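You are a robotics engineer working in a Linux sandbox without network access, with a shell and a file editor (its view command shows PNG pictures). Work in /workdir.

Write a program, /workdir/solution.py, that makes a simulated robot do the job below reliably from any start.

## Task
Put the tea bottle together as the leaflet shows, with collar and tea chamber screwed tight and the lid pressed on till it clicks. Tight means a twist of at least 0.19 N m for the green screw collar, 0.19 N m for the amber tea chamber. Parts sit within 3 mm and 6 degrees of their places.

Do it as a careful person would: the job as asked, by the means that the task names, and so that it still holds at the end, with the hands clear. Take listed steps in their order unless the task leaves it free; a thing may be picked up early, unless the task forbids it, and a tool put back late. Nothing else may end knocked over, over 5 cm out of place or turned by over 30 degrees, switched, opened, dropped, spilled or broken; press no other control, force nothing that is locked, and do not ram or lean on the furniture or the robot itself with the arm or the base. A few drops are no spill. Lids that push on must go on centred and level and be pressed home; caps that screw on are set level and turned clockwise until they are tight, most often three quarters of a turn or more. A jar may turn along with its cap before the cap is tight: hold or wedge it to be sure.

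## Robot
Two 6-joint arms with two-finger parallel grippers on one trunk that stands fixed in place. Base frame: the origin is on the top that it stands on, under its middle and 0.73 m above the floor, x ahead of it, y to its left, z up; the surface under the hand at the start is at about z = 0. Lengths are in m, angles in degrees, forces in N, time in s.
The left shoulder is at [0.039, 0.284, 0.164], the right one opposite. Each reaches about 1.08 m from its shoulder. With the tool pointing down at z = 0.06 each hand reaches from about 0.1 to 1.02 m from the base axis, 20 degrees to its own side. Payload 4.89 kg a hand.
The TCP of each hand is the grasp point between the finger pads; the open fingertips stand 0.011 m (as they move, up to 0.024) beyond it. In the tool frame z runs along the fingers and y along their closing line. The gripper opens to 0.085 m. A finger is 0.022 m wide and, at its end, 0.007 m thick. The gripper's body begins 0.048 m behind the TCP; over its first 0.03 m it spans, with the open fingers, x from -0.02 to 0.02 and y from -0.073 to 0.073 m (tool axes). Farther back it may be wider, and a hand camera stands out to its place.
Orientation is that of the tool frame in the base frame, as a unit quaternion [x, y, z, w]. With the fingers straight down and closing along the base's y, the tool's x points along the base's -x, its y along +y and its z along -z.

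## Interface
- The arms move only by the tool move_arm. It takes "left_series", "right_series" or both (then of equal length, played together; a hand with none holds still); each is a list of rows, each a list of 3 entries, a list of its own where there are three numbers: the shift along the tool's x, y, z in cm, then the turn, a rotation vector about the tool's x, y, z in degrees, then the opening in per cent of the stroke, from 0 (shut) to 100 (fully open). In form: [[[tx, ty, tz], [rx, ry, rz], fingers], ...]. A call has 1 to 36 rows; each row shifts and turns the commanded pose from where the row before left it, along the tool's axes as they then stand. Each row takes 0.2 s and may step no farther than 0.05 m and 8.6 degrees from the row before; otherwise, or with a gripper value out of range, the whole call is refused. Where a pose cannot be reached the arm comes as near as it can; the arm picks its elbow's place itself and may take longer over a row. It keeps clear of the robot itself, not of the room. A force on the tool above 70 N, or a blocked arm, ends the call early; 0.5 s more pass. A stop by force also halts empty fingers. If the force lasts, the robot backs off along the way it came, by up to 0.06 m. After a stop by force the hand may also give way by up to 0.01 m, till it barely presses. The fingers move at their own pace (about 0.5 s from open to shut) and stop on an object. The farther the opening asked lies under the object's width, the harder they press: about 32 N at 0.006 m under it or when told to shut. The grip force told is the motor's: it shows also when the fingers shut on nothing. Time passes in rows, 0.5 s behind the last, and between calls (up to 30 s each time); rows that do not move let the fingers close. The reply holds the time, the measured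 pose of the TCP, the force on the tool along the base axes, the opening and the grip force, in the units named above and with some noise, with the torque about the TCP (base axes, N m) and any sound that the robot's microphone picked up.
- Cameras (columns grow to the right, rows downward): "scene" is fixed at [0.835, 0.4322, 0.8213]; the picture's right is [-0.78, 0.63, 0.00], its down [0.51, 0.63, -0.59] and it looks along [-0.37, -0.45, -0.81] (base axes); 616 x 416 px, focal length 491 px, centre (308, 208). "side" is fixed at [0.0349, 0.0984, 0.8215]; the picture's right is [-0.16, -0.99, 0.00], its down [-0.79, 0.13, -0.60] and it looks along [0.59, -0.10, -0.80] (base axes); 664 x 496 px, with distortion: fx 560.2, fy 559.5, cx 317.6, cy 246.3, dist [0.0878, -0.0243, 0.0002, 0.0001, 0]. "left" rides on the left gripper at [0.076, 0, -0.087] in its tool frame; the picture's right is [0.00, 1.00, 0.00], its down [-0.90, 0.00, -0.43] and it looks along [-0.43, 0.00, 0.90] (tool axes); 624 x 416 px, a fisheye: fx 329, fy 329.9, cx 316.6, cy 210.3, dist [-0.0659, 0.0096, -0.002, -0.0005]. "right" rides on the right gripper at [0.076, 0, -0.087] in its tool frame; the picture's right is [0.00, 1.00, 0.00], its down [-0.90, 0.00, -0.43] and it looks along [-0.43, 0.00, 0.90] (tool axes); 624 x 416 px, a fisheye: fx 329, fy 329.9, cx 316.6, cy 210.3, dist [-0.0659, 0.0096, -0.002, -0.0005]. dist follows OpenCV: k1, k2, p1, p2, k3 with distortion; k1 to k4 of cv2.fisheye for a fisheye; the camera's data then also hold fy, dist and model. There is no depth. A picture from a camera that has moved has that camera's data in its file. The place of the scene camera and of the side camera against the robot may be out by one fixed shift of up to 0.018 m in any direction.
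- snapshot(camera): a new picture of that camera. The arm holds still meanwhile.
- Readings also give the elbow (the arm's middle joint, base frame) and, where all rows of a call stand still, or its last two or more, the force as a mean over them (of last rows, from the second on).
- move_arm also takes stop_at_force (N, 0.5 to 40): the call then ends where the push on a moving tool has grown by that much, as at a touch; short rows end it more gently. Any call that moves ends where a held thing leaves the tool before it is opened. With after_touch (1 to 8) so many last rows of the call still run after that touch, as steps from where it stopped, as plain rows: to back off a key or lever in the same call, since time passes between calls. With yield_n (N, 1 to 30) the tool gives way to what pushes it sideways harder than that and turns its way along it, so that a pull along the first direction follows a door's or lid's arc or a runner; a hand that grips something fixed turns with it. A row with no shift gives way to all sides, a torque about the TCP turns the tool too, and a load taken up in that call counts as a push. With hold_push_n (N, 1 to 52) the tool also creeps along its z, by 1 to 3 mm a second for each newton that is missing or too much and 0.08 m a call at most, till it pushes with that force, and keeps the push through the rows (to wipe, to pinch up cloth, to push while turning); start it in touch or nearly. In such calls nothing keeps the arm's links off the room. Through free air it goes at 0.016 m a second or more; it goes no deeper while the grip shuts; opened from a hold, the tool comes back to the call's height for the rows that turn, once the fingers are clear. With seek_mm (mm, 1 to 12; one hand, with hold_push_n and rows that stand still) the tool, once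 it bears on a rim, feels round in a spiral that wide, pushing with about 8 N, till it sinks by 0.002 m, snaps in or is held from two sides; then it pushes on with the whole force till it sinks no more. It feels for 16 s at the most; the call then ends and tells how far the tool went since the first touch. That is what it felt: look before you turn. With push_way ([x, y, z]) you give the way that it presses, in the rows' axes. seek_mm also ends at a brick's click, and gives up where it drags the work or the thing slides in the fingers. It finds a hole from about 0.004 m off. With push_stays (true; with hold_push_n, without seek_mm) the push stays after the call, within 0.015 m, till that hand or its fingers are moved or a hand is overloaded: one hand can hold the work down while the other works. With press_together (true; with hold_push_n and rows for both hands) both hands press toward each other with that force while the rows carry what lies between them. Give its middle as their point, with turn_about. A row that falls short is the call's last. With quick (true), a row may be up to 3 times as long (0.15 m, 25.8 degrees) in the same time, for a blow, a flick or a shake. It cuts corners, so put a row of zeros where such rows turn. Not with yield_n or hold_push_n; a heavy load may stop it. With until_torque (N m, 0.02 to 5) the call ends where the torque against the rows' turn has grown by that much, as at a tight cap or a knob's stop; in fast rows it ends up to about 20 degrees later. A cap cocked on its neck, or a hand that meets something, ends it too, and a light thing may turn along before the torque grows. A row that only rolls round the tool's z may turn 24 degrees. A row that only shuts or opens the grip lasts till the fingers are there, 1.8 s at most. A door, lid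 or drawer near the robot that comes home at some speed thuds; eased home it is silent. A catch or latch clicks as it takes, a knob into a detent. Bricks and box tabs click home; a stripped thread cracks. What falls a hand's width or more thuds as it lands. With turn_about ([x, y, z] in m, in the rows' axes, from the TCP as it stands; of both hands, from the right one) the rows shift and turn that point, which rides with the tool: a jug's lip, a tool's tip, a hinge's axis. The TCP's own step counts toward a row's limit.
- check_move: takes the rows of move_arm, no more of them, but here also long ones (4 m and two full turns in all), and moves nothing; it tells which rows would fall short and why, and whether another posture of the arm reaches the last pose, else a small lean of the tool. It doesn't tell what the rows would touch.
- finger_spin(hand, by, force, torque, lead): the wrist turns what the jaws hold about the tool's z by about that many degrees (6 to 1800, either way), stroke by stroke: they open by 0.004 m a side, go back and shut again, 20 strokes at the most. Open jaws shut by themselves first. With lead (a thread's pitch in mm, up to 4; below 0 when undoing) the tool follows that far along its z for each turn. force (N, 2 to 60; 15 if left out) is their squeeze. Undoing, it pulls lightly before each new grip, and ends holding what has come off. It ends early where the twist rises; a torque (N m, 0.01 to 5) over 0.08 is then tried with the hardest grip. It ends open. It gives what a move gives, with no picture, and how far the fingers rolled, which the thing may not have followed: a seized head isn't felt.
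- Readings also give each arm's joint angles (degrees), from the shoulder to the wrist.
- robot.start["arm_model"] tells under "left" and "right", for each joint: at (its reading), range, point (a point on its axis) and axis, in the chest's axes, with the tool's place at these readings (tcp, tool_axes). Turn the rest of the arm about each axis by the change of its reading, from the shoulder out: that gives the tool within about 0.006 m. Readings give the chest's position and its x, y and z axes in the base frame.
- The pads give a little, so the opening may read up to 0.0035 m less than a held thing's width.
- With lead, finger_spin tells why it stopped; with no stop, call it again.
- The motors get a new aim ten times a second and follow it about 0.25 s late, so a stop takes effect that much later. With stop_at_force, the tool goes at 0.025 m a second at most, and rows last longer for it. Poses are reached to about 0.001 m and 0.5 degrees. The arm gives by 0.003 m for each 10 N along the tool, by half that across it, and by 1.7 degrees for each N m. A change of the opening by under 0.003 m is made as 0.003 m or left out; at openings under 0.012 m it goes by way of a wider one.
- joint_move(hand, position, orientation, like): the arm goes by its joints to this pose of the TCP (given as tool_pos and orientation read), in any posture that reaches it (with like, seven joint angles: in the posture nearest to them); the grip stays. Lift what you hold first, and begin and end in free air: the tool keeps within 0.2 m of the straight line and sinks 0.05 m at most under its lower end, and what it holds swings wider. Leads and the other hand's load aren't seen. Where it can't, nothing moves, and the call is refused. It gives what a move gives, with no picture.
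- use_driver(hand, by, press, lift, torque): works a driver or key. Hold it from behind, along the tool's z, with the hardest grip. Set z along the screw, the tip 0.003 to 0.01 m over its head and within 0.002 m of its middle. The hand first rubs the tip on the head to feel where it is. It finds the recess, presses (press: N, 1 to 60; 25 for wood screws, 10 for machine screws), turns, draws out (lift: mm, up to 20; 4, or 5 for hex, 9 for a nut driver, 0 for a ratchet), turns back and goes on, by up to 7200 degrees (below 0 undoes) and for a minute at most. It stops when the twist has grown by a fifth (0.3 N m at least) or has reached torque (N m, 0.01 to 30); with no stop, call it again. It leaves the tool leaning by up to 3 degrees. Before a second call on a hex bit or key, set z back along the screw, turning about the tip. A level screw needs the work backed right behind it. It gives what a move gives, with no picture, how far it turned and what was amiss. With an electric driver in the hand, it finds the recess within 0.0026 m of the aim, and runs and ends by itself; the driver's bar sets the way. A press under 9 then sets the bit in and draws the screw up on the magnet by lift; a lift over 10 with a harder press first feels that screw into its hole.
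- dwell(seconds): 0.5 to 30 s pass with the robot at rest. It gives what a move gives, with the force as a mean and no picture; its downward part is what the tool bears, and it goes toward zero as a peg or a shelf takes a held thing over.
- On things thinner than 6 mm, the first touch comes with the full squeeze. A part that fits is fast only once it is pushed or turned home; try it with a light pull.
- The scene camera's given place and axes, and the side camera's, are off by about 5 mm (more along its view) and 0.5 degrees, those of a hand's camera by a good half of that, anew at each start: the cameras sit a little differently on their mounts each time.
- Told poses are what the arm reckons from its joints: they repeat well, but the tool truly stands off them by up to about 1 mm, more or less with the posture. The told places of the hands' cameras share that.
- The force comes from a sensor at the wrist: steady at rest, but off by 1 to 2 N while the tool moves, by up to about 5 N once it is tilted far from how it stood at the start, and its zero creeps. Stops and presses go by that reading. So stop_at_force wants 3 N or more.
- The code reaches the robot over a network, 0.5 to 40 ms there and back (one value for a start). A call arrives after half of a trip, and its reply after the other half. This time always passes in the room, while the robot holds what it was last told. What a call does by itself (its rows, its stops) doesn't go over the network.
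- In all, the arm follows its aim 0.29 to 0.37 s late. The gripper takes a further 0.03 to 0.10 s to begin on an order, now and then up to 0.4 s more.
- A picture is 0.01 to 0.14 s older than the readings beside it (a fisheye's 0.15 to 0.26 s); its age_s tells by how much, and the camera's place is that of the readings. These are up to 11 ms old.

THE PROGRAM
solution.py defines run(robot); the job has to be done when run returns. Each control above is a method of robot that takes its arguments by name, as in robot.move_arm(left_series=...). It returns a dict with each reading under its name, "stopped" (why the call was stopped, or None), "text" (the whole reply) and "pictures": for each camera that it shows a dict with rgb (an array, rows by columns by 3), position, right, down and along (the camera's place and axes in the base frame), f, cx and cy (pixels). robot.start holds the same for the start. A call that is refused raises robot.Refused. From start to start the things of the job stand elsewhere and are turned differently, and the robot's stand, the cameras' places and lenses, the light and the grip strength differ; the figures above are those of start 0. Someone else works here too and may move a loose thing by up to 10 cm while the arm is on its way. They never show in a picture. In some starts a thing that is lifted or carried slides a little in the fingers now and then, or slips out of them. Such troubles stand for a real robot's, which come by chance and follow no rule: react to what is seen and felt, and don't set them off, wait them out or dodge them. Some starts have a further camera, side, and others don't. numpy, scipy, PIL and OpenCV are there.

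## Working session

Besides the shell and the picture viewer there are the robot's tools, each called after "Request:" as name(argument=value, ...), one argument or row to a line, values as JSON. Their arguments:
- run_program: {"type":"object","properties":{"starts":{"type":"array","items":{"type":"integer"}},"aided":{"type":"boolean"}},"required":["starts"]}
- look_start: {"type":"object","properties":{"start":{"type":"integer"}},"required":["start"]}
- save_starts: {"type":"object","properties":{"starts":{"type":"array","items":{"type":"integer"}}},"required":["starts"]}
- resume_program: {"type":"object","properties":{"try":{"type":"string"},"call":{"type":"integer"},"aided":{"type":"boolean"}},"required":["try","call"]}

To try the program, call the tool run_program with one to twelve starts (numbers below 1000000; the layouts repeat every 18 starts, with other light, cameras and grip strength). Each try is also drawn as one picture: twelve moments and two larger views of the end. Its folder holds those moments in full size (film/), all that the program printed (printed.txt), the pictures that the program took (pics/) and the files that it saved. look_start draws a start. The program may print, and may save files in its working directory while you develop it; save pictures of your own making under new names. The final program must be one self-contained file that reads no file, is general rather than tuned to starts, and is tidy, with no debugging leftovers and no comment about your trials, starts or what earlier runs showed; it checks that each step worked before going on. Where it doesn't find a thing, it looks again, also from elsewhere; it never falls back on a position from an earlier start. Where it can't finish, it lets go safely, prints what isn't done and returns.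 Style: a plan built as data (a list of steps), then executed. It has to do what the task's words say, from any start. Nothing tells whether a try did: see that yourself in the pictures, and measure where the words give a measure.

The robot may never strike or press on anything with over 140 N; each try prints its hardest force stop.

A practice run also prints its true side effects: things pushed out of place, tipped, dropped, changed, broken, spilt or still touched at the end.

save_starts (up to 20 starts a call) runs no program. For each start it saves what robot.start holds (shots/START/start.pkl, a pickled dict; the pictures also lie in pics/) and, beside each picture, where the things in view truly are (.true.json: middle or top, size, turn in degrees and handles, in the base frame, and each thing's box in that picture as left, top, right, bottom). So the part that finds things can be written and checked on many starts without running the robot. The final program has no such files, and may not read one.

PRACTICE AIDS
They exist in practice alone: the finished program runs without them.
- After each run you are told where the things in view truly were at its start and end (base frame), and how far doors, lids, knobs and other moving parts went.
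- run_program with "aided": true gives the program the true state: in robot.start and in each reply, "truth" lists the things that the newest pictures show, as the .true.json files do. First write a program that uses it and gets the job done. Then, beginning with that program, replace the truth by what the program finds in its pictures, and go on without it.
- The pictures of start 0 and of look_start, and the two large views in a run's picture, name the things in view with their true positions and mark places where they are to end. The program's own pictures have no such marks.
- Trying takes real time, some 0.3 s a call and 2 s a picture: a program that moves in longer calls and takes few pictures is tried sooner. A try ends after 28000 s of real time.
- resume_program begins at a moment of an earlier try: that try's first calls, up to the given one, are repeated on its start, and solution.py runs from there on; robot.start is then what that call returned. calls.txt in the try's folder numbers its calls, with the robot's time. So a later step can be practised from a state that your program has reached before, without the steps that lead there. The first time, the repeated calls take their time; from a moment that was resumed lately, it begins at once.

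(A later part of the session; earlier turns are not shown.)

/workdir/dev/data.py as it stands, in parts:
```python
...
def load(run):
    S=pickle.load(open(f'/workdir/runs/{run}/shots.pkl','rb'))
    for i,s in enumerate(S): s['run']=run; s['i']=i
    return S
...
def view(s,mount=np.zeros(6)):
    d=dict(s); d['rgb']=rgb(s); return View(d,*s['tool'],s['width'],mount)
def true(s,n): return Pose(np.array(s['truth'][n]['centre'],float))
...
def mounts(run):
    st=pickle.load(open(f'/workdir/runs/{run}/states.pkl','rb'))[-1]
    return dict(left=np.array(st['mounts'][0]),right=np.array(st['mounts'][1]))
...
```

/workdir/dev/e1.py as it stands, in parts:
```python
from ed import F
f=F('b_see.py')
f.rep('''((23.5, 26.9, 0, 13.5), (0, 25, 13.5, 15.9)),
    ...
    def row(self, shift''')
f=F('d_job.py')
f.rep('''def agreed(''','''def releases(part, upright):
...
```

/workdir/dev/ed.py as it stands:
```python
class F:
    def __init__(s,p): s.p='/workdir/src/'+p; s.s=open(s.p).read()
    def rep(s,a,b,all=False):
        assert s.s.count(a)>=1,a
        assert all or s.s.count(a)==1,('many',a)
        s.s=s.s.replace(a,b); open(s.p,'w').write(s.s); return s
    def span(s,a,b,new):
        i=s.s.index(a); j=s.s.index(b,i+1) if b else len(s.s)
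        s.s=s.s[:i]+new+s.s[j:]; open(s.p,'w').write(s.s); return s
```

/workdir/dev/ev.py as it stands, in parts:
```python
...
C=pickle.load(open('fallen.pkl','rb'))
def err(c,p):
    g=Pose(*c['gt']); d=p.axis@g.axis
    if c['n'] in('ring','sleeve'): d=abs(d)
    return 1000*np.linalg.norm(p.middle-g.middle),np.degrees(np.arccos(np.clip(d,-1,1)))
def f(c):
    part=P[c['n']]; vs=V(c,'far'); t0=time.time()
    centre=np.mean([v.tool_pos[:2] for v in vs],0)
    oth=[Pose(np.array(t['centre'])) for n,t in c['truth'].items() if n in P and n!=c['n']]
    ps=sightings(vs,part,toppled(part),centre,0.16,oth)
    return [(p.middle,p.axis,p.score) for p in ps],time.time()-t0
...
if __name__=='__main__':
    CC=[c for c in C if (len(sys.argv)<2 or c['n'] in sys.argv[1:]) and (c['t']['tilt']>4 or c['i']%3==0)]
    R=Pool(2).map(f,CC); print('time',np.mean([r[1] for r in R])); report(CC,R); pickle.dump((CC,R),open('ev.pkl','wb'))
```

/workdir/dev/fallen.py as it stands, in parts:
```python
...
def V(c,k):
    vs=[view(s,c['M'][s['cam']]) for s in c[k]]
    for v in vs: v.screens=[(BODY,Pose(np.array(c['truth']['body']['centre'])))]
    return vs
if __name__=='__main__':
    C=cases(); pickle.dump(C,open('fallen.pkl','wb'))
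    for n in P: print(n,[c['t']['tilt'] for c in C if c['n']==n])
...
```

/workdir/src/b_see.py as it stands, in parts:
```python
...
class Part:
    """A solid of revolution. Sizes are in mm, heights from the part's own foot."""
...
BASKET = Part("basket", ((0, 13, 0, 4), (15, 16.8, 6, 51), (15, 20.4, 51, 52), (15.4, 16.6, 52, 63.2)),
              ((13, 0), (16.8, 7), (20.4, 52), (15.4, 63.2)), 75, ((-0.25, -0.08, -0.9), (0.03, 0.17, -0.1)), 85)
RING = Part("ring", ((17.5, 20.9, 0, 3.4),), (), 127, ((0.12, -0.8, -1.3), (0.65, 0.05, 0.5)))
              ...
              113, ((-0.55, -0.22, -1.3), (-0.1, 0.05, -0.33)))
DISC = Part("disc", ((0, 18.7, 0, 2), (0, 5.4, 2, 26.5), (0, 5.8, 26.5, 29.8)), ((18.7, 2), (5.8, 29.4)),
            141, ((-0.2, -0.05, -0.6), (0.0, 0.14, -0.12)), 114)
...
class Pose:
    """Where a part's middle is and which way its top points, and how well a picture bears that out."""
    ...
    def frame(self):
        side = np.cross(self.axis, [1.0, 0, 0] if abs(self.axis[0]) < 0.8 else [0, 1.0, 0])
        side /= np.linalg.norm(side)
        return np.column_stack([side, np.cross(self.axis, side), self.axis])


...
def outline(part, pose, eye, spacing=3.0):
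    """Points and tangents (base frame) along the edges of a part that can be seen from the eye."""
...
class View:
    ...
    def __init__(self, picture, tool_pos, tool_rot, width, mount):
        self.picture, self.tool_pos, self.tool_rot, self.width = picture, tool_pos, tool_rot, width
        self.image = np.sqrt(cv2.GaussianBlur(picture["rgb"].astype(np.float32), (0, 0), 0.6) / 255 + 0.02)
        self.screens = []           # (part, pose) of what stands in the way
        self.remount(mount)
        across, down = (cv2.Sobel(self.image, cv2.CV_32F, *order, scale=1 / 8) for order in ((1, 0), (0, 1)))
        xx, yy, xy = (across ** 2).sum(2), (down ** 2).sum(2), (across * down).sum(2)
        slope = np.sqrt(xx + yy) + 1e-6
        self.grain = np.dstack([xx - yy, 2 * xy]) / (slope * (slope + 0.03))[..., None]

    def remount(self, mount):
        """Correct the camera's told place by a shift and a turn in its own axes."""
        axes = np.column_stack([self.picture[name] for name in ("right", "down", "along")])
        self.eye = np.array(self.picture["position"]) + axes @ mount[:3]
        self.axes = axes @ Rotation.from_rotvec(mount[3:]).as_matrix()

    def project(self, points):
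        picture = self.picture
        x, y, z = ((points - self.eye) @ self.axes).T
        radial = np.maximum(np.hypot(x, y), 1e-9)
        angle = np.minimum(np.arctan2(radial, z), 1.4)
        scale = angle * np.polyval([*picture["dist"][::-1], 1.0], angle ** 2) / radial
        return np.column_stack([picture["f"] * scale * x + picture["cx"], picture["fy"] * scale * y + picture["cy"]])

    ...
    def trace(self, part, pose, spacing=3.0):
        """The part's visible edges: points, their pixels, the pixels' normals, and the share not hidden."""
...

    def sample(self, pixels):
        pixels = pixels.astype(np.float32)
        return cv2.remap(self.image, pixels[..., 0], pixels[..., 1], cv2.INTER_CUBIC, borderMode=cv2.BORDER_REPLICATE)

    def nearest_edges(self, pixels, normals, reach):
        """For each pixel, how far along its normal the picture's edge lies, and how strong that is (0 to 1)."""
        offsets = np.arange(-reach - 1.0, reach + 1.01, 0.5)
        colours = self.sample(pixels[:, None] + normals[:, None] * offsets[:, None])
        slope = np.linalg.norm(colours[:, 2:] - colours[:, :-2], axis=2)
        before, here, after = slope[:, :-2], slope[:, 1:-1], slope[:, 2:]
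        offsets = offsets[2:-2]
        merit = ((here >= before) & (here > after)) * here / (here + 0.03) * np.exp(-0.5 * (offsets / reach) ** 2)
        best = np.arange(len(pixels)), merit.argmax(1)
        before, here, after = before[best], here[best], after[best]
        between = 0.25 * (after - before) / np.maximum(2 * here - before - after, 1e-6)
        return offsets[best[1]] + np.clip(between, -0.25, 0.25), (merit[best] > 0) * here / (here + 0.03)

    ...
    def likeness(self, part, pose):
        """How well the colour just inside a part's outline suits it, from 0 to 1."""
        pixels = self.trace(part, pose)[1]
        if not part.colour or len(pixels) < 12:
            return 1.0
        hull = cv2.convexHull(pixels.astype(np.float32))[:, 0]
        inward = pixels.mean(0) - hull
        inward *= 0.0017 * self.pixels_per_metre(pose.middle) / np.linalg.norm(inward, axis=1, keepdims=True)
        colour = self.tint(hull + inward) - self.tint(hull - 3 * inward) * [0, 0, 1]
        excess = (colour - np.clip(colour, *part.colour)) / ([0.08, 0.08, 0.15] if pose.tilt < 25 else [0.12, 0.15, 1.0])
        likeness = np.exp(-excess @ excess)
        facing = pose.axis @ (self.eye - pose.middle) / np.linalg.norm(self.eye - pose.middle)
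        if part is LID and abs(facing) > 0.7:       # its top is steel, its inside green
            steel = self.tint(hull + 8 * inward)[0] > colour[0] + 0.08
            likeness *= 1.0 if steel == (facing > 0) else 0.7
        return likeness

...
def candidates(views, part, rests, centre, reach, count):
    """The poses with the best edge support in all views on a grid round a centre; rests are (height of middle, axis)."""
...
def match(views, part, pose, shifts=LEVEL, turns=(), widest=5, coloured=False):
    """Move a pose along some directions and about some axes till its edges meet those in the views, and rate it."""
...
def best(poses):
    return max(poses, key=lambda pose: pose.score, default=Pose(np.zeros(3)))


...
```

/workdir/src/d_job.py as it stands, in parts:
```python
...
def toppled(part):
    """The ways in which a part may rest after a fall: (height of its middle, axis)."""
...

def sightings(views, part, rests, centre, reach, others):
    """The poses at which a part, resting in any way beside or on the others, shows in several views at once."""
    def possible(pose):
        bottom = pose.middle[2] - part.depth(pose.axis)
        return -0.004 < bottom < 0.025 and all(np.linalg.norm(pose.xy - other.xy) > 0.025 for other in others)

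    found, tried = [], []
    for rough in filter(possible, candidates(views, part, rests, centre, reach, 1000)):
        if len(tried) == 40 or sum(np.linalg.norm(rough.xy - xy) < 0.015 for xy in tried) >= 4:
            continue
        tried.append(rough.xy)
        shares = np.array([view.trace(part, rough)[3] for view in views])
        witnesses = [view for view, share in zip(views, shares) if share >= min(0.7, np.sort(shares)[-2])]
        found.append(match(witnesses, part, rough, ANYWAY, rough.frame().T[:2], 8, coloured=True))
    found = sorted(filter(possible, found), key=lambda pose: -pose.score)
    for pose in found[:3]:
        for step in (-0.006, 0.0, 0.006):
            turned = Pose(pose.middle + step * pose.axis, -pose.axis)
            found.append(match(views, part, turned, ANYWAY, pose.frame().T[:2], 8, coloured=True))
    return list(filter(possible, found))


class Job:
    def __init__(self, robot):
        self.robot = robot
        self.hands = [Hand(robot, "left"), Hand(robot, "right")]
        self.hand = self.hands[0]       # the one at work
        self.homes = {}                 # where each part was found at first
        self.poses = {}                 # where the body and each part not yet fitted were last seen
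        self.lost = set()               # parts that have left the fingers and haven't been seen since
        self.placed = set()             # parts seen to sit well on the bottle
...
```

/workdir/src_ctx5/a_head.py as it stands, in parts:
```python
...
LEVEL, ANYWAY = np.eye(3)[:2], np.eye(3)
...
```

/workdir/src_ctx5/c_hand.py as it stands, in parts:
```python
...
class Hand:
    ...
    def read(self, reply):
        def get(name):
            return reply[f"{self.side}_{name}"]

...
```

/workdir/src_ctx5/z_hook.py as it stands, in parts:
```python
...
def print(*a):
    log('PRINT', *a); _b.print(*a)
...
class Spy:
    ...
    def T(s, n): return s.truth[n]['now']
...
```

View /workdir/v/a.png

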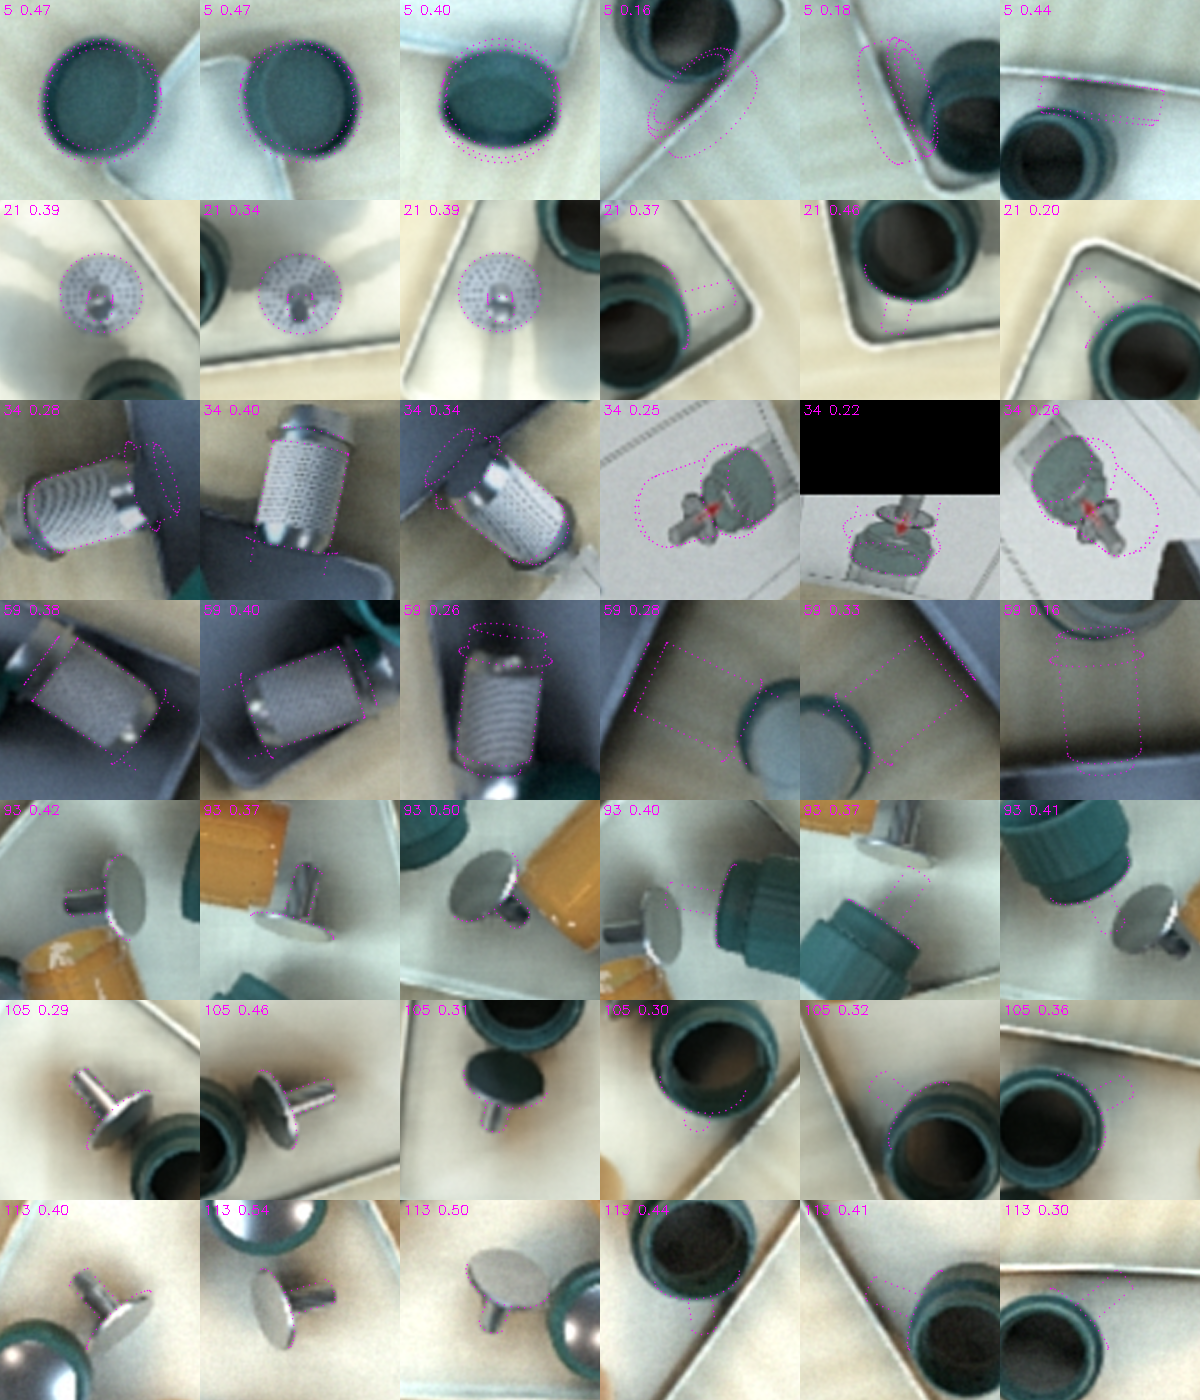

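```bash
cd /workdir/dev; python3 - <<'E'
from ed import F
f=F('b_see.py')
f.rep('''((13, 0), (16.8, 7), (20.4, 52), (15.4, 63.2))''','''((13, 0), (16.8, 7), (16.8, 47.5), (20.4, 52), (15.4, 63.2))''')
f.rep('''DISC = Part("disc", ((0, 18.7, 0, 2), (0, 5.4, 2, 26.5), (0, 5.8, 26.5, 29.8)), ((18.7, 2), (5.8, 29.4)),''',
'''DISC = Part("disc", ((0, 17.5, 0, 2), (17.5, 18.7, 1.8, 2), (0, 5.4, 2, 26.5), (0, 5.8, 26.5, 29.8)), ((18.7, 2), (5.8, 29.4)),''')
f.rep('(0, 17.5, 0, 2)','(0, 17.5, 1.5, 2)')
f.rep('[0.12, 0.15, 1.0]','[0.15, 0.2, 1.0]')
f.rep('''        self.remount(mount)
        across''','''        self.open = np.ones(self.image.shape[:2], np.float32)       # 0 where edges are known to be another part's
        self.remount(mount)
        across''')
f.rep('''    def sample(self, pixels):
        pixels = pixels.astype(np.float32)
        return cv2.remap(self.image, pixels[..., 0], pixels[..., 1], cv2.INTER_CUBIC, borderMode=cv2.BORDER_REPLICATE)
''','''    def blank(self, part, pose):
        """Pass over the edges within a part's outline from now on."""
        hull = cv2.convexHull(self.project(outline(part, pose, self.eye)[0]).round().astype(np.int32))
        cv2.fillConvexPoly(self.open, hull, 0.0)
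        cv2.polylines(self.open, [hull], True, 0.0, 4)
        self.grain *= self.open[..., None]

    def sample(self, pixels):
        return cv2.remap(self.image, np.float32(pixels), None, cv2.INTER_CUBIC, borderMode=cv2.BORDER_REPLICATE)
''')
f.rep('''        return offsets[best[1]] + np.clip(between, -0.25, 0.25), (merit[best] > 0) * here / (here + 0.03)''',
'''        gaps = offsets[best[1]] + np.clip(between, -0.25, 0.25)
        unclaimed = cv2.remap(self.open, np.float32(pixels + normals * gaps[:, None])[None], None, cv2.INTER_NEAREST)[0]
        return gaps, unclaimed * (merit[best] > 0) * here / (here + 0.03)''')
f=F('d_job.py')
f.span('''    found, tried = [], []''','''class Job''','''    def refined(pose):
        shares = np.array([view.trace(part, pose)[3] for view in views])
        witnesses = [view for view, share in zip(views, shares) if share >= min(0.7, np.sort(shares)[-2])]
        return match(witnesses, part, pose, ANYWAY, pose.frame().T[:2], 8, coloured=True)

    def polished(pose):
        across, along, axis = pose.frame().T
        variants = [(0.01 * step * axis, sign * axis) for step in (-1, 0, 1) for sign in (1, -1)]
        variants += [(0.0, sign * (0.9 * axis + 0.436 * way)) for way in (across, along, -across, -along) for sign in (1, -1)]
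        return best(filter(possible, [pose] + [refined(Pose(pose.middle + shift, axis)) for shift, axis in variants]))

    rough = leaders(filter(possible, candidates(views, part, rests, centre, reach, 1000)), 4)[:40]
    found = leaders(filter(possible, map(refined, rough)), 1)[:3]
    return leaders(map(polished, found), 1)


''')
f.rep('''def sightings(''','''def leaders(poses, each):
    """The poses from the best down, with only so many at each place."""
    kept = []
    for pose in sorted(poses, key=lambda pose: -pose.score):
        if sum(np.linalg.norm(pose.xy - other.xy) < 0.015 for other in kept) < each:
            kept.append(pose)
    return kept


def sightings(''')
s=open('ev.py').read()
s=s.replace("""    ps=sightings(vs,part,toppled(part),centre,0.16,oth)""","""    for n,t in c['truth'].items():
        if n in P and n!=c['n']:
            g=[k for k in C if k['run']==c['run'] and k['n']==n and np.linalg.norm(k['c']-t['centre'])<0.002]
            if not g and t['tilt']>3: continue
            p=Pose(*g[0]['gt']) if g else Pose(np.array(t['centre']))
            for v in vs: v.blank(P[n],p)
    ps=sightings(vs,part,toppled(part),centre,0.16 if K=='far' else 0.05,oth)""").replace("vs=V(c,'far'); t0","vs=V(c,K); t0").replace("def err(","K=os.environ.get('K','far')\ndef err(").replace("and (c['t']['tilt']>4","and c[K] and (c['t']['tilt']>4")
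open('ev.py','w').write(s)
E
time python3 ev.py disc basket lid; K=near python3 ev.py disc basket lid
```

```text
time 7.535231399536133
basket 10 / 12 true [0.   0.3  0.34] false [0.25 0.27 0.34] 
    59(t85) 0.00 near 0.31(177) far 0.25(z6 t82)
    90(t86) 0.29 near 0.00(86) far 0.34(z-1 t138)
disc 9 / 11 true [0.   0.19 0.42] false [0.25 0.3  0.33] 
    102(t115) 0.00 near 0.38(10) far 0.24(z0 t114)
    113(t115) 0.00 near 0.42(1) far 0.22(z0 t105)
lid 11 / 12 true [0.   0.52 0.55] false [0.27 0.3  0.34] 
    5(t158) 0.00 near 0.46(16) far 0.27(z15 t89)
time 3.8057080832394687
basket 9 / 11 true [0.   0.16 0.35] false [0.21 0.23 0.3 ] 
    71(t86) 0.00 near 0.26(176) far 0.17(z1 t79)
    90(t86) 0.00 near 0.27(176) far 0.22(z3 t177)
disc 11 / 11 true [0.29 0.36 0.44] false [0.23 0.24 0.25] 
    102(t115) 0.29 near 0.00(114) far 0.25(z5 t112)
lid 11 / 11 true [0.36 0.54 0.58] false [0.16 0.18 0.19] 
    
real	2m30.162s
user	4m24.750s
sys	0m0.602s
```

```bash
cd /workdir/dev; cat > t1.py <<'E'
from fallen import *
from multiprocessing import Pool
C=pickle.load(open('fallen.pkl','rb'))
T=((0,13,0,4),(15,16.8,6,51),(15,20.4,51,52),(15.4,16.6,52,63.2))
T2=((0,13,0,4),(15,16.8,6,51.5),(15,19.4,51.5,52),(19.4,20.4,51.8,52),(15.4,16.6,52,63.2))
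OLD=replace(BASKET,tubes=((0, 13.6, 0, 25), (13.5, 14.5, 25, 51), (15, 20.4, 51, 52), (15.4, 16.5, 52, 63.2)),edges=((13.6, 0), (20.4, 52), (15.4, 63.2)))
VAR=[OLD,BASKET]+[replace(BASKET,tubes=T2,edges=e) for e in (((13,0),(20.4,52),(15.4,63.2),(16.6,63.2)),((13,0),(20.4,52),(16.6,63.2)),((13,0),(16.8,7),(20.4,52),(15.4,63.2),(16.6,63.2)),((13,0),(16.8,7),(16.8,47.5),(20.4,52),(15.4,63.2),(16.6,63.2)),((13,0),(16.8,47.5),(20.4,52),(15.4,63.2),(16.6,63.2)))]
UPS=[]
for d in sorted(glob.glob('/workdir/runs/034*')):
    run=d.split('/')[-1]; UPS+=[(s,mounts(run)[s['cam']]) for s in load(run) if s['tag']=='approach basket'][-1:]
def f(B):
    L=[];U=[]
    for c in C:
        if c['n']!='basket' or c['t']['tilt']<50: continue
        for k in('far','near'):
            vs=V(c,k); g=Pose(*c['gt'])
            if not vs: continue
            a=match(vs,B,g,ANYWAY,g.frame().T[:2],5); b=best(match(vs,B,Pose(g.middle+s*g.axis,-g.axis),ANYWAY,g.frame().T[:2],8) for s in(-.01,-.005,0,.005))
            L.append((a.score,a.score-b.score))
    for s,m in UPS:
        v=view(s,m); t=true(s,'basket'); t.middle[2]=.0386; p=match([v],B,t); q=match([v],B,t,ANYWAY); U.append((*(1000*(p.xy-t.xy)@v.tool_rot[:2,:2]),1000*(q.middle[2]-.0386),p.score))
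    return 'lying %s margin %s up %s sd %s'%(np.percentile(np.array(L)[:,0],[0,50]),np.percentile(np.array(L)[:,1],[0,10,50]),np.mean(U,0),np.std(U,0))
for r in Pool(2).map(f,VAR): print(r)
E
python3 t1.py
```

```text
lying [0.27 0.3 ] margin [-0.06 -0.03  0.01] up [-0.15 -0.17  1.47  0.51] sd [0.7  0.78 0.53 0.03]
lying [0.36 0.39] margin [0.02 0.04 0.09] up [-0.21 -0.18  1.17  0.6 ] sd [0.7  0.8  0.51 0.03]
lying [0.38 0.45] margin [0.05 0.06 0.11] up [-0.04 -0.17  0.61  0.55] sd [0.72 0.8  1.09 0.03]
lying [0.39 0.45] margin [0.05 0.06 0.1 ] up [ 0.25 -0.17 -2.48  0.49] sd [0.84 0.8  1.34 0.03]
lying [0.38 0.42] margin [0.07 0.07 0.12] up [-0.12 -0.18  0.4   0.53] sd [0.73 0.81 1.17 0.03]
lying [0.35 0.38] margin [0.04 0.07 0.09] up [-0.12 -0.18  0.4   0.53] sd [0.73 0.81 1.17 0.03]
lying [0.35 0.41] margin [0.03 0.06 0.09] up [-0.04 -0.17  0.61  0.55] sd [0.72 0.8  1.09 0.03]
```

```bash
cd /workdir; sed -n '/RESULT dropped ring/,/come off/p' runs/033_start0/log.txt | sed -n '/-- take/,$p' | grep -v snap | sed 's/ T\S* / /' | cut -c1-110 | head -42; sed -n '/coax/,/line_up/p' runs/034_start203/log.txt | grep -v snap | cut -c1-110
```

```text
-- take ring
#1236 t2114 R n1 | 591.5 -142.4 63.9 h217 l30.6 F[0.2,0.3,-0.6] c48.0 w48.5 g0.1 stops so far: 4,the hardest a
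#1237 t2116 R n7 saf=4.0| 591.6 -142.3 32.4 h217 l30.6 F[0.4,0.5,-0.9] c48.0 w48.5 g0.0 stops so far: 4,the ha
-- coax_ring 
#1238 t2118 R n3 | 591.7 -142.4 32.4 h216 l30.7 F[0.0,0.3,-0.4] c42.6 w42.5 g0.1 stops so far: 4,the hardest a
#1241 t2121 R n3 | 591.6 -142.3 32.3 h216 l30.7 F[-0.1,0.5,-0.7] c48.0 w48.5 g0.0 stops so far: 4,the hardest 
#1242 t2123 R n3 | 591.6 -142.3 32.3 h216 l30.7 F[-0.4,0.2,-0.7] c42.3 w42.5 g0.0 stops so far: 4,the hardest 
#1245 t2126 R n3 | 591.6 -142.3 32.3 h216 l30.7 F[-0.4,0.5,-0.5] c48.0 w48.5 g0.1 stops so far: 4,the hardest 
#1246 t2128 R n3 | 591.6 -142.3 32.2 h216 l30.7 F[0.0,0.5,-0.7] c42.0 w42.5 g0.0 stops so far: 4,the hardest a
#1249 t2131 R n3 | 591.6 -142.3 32.2 h216 l30.7 F[0.2,0.1,-0.7] c48.0 w48.5 g0.0 stops so far: 4,the hardest a
#1250 t2133 R n3 | 591.6 -142.3 32.2 h216 l30.7 F[-0.2,0.2,-0.7] c41.7 w42.5 g0.1 stops so far: 4,the hardest 
#1253 t2136 R n3 | 591.6 -142.3 32.2 h216 l30.7 F[0.0,0.6,-0.6] c48.0 w48.5 g0.0 stops so far: 4,the hardest a
#1254 t2138 R n3 | 591.6 -142.3 32.1 h216 l30.7 F[0.0,0.5,-0.9] c41.4 w41.3 g0.1 stops so far: 4,the hardest a
#1257 t2141 R n3 | 591.6 -142.3 32.1 h216 l30.7 F[-0.4,0.2,-0.3] c48.0 w48.5 g0.1 stops so far: 4,the hardest 
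#1258 t2143 R n3 | 591.6 -142.3 32.1 h216 l30.7 F[-0.3,0.3,-0.9] c41.1 w41.3 g0.1 stops so far: 4,the hardest 
#1261 t2146 R n3 | 591.6 -142.3 32.0 h217 l30.7 F[-0.1,0.5,-1.0] c48.0 w48.5 g0.0 stops so far: 4,the hardest 
#1262 t2148 R n3 | 591.6 -142.3 32.0 h217 l30.7 F[-0.1,0.7,-0.6] c40.8 w41.3 g0.1 stops so far: 4,the hardest 
#1265 t2151 R n3 | 591.6 -142.3 32.0 h217 l30.7 F[0.2,0.4,-0.5] c48.0 w48.5 g0.1 stops so far: 4,the hardest a
#1266 t2153 R n3 | 591.6 -142.3 31.9 h217 l30.7 F[-0.1,0.1,-0.9] c40.5 w41.3 g2.1 stops so far: 4,the hardest 
#1269 t2156 R n3 | 591.6 -142.2 31.9 h217 l30.7 F[0.1,0.5,-0.3] c48.0 w48.0 g0.1 stops so far: 4,the hardest a
#1270 t2158 R n3 | 591.5 -142.1 31.9 h217 l30.7 F[0.2,0.2,0.0] c41.0 w41.3 g0.9 stops so far: 4,the hardest at
#1273 t2161 R n5 | 591.7 -142.2 40.1 h216 l30.7 F[-0.3,0.2,-0.9] c41.0 w41.3 g0.5 stops so far: 4,the hardest 
     ~ ring [0.585,-0.147,0.027] tilt 32 yaw 110.0
#1276 t2164 R n5 | 591.3 -141.9 32.4 h217 l30.7 F[0.4,0.3,-0.9] c41.0 w41.3 g1.0 stops so far: 4,the hardest a
     ~ ring [0.584,-0.147,0.019] tilt 32 yaw 110.0
#1277 t2166 R n3 | 591.4 -141.9 32.3 h216 l30.8 F[0.2,0.0,-1.3] c48.0 w48.0 g0.1 stops so far: 4,the hardest a
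#1278 t2167 R n3 | 591.4 -141.9 32.3 h216 l30.8 F[-0.2,0.3,-0.9] c40.7 w41.3 g0.5 stops so far: 4,the hardest 
#1281 t2171 R n5 | 591.8 -142.0 40.3 h217 l30.7 F[0.4,-0.1,-1.2] c40.7 w41.3 g0.4 stops so far: 4,the hardest 
     ~ ring [0.584,-0.147,0.028] tilt 32 yaw 110.0
#1284 t2173 R n5 | 591.6 -142.2 32.5 h217 l30.7 F[0.2,0.4,-0.5] c40.7 w41.3 g0.3 stops so far: 4,the hardest a
     ~ ring [0.584,-0.147,0.02] tilt 32 yaw 110.0
#1285 t2175 R n3 | 591.6 -142.2 32.5 h217 l30.7 F[0.0,0.1,-0.5] c48.0 w48.0 g0.1 stops so far: 4,the hardest a
#1286 t2176 R n3 | 591.6 -142.2 32.5 h217 l30.7 F[-0.2,0.2,-0.4] c40.5 w41.3 g2.0 stops so far: 4,the hardest 
#1289 t2180 R n3 | 591.5 -142.2 32.5 h217 l30.7 F[0.0,0.1,-0.3] c48.0 w47.5 g0.0 stops so far: 4,the hardest a
#1290 t2181 R n3 | 591.5 -142.2 32.4 h217 l30.7 F[-0.1,0.2,-0.7] c41.0 w41.3 g0.8 stops so far: 4,the hardest 
#1293 t2185 R n5 | 591.9 -142.0 39.9 h217 l30.7 F[-0.1,0.0,-0.9] c41.0 w41.3 g0.5 stops so far: 4,the hardest 
     ~ ring [0.584,-0.148,0.027] tilt 32 yaw 111.0
#1296 t2188 R n5 | 591.4 -142.1 32.4 h216 l30.8 F[0.0,-0.1,-0.7] c41.0 w41.3 g0.9 stops so far: 4,the hardest 
     ~ ring [0.583,-0.148,0.019] tilt 32 yaw 111.0
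#1297 t2189 R n3 | 591.3 -142.1 32.3 h217 l30.5 F[0.4,0.1,-0.8] c48.0 w48.0 g0.0 stops so far: 4,the hardest a
#1298 t2191 R n3 | 591.3 -142.1 32.2 h217 l30.5 F[0.1,0.3,-0.8] c40.7 w40.8 g0.2 stops so far: 4,the hardest a
#1301 t2194 R n5 | 591.6 -141.7 40.4 h217 l30.5 F[-0.4,0.6,-1.2] c40.7 w40.8 g0.1 stops so far: 4,the hardest 
-- coax_ring 
#139 t195 R n3 | 565.8 -216.1 35.8 h195 l0.4 F[0.4,-0.2,0.6] T0.02 c42.6 w42.2 g0.1 
#142 t199 R n3 | 565.8 -216.2 35.8 h195 l0.2 F[0.0,-0.2,0.4] T0.01 c48.0 w48.3 g0.1 
#143 t200 R n3 | 565.8 -216.1 35.7 h195 l0.4 F[0.4,0.1,0.1] T0.01 c42.3 w42.2 g0.0 
#146 t203 R n3 | 565.9 -216.3 36.6 h195 l0.4 F[0.5,0.0,0.3] T0.02 c48.0 w48.3 g0.1 
#147 t205 R n3 | 565.9 -216.3 36.6 h195 l0.4 F[0.5,-0.2,-0.2] T0.01 c42.0 w42.2 g0.1 
#150 t208 R n3 | 565.9 -216.4 36.5 h195 l0.2 F[-0.2,0.4,0.4] T0.01 c48.0 w48.3 g0.0 
#151 t210 R n3 | 565.8 -216.4 36.5 h195 l0.2 F[-0.1,0.2,0.3] T0.01 c41.7 w42.2 g0.0 
#154 t213 R n3 | 565.8 -216.4 36.5 h195 l0.2 F[0.0,0.4,0.0] T0.01 c48.0 w48.3 g0.1 
#155 t215 R n3 | 565.8 -216.4 36.4 h195 l0.2 F[0.1,0.3,0.4] T0.02 c41.4 w41.3 g0.1 
#158 t218 R n3 | 565.9 -216.3 36.4 h195 l0.4 F[0.3,0.3,0.2] T0.02 c48.0 w48.3 g0.0 
#159 t219 R n3 | 565.9 -216.3 36.3 h195 l0.4 F[0.3,0.6,-0.2] T0.01 c41.1 w41.3 g0.1 
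#162 t223 R n3 | 565.8 -216.3 36.3 h195 l0.2 F[0.3,-0.2,0.2] T0.02 c48.0 w48.3 g0.1 
#163 t224 R n3 | 565.8 -216.3 36.3 h195 l0.2 F[0.2,-0.1,0.1] T0.02 c40.8 w41.3 g0.2 
#166 t228 R n3 | 566.6 -216.9 36.4 h195 l0.4 F[-0.1,-0.3,-0.3] T0.02 c48.0 w48.3 g0.0 
#167 t229 R n3 | 565.8 -216.1 36.6 h195 l0.4 F[0.1,0.3,0.3] T0.01 c48.0 w48.3 g0.0 
#168 t230 R n3 | 565.7 -216.1 36.7 h195 l0.2 F[0.5,0.3,0.5] T0.00 c40.5 w41.3 g2.5 
#171 t234 R n3 | 565.7 -216.1 36.6 h195 l0.2 F[0.6,0.1,0.7] T0.01 c48.0 w48.0 g0.1 
#172 t235 R n3 | 565.7 -216.1 36.5 h195 l0.2 F[0.3,0.0,0.4] T0.00 c41.0 w41.3 g0.5 
#175 t239 R n5 | 565.7 -216.6 44.2 h195 l0.5 F[0.0,0.6,-0.2] T-0.02 c41.0 w41.3 g0.7 
     ~ ring [0.567,-0.216,0.028] tilt 1 yaw 81.0
-- line_up 
```

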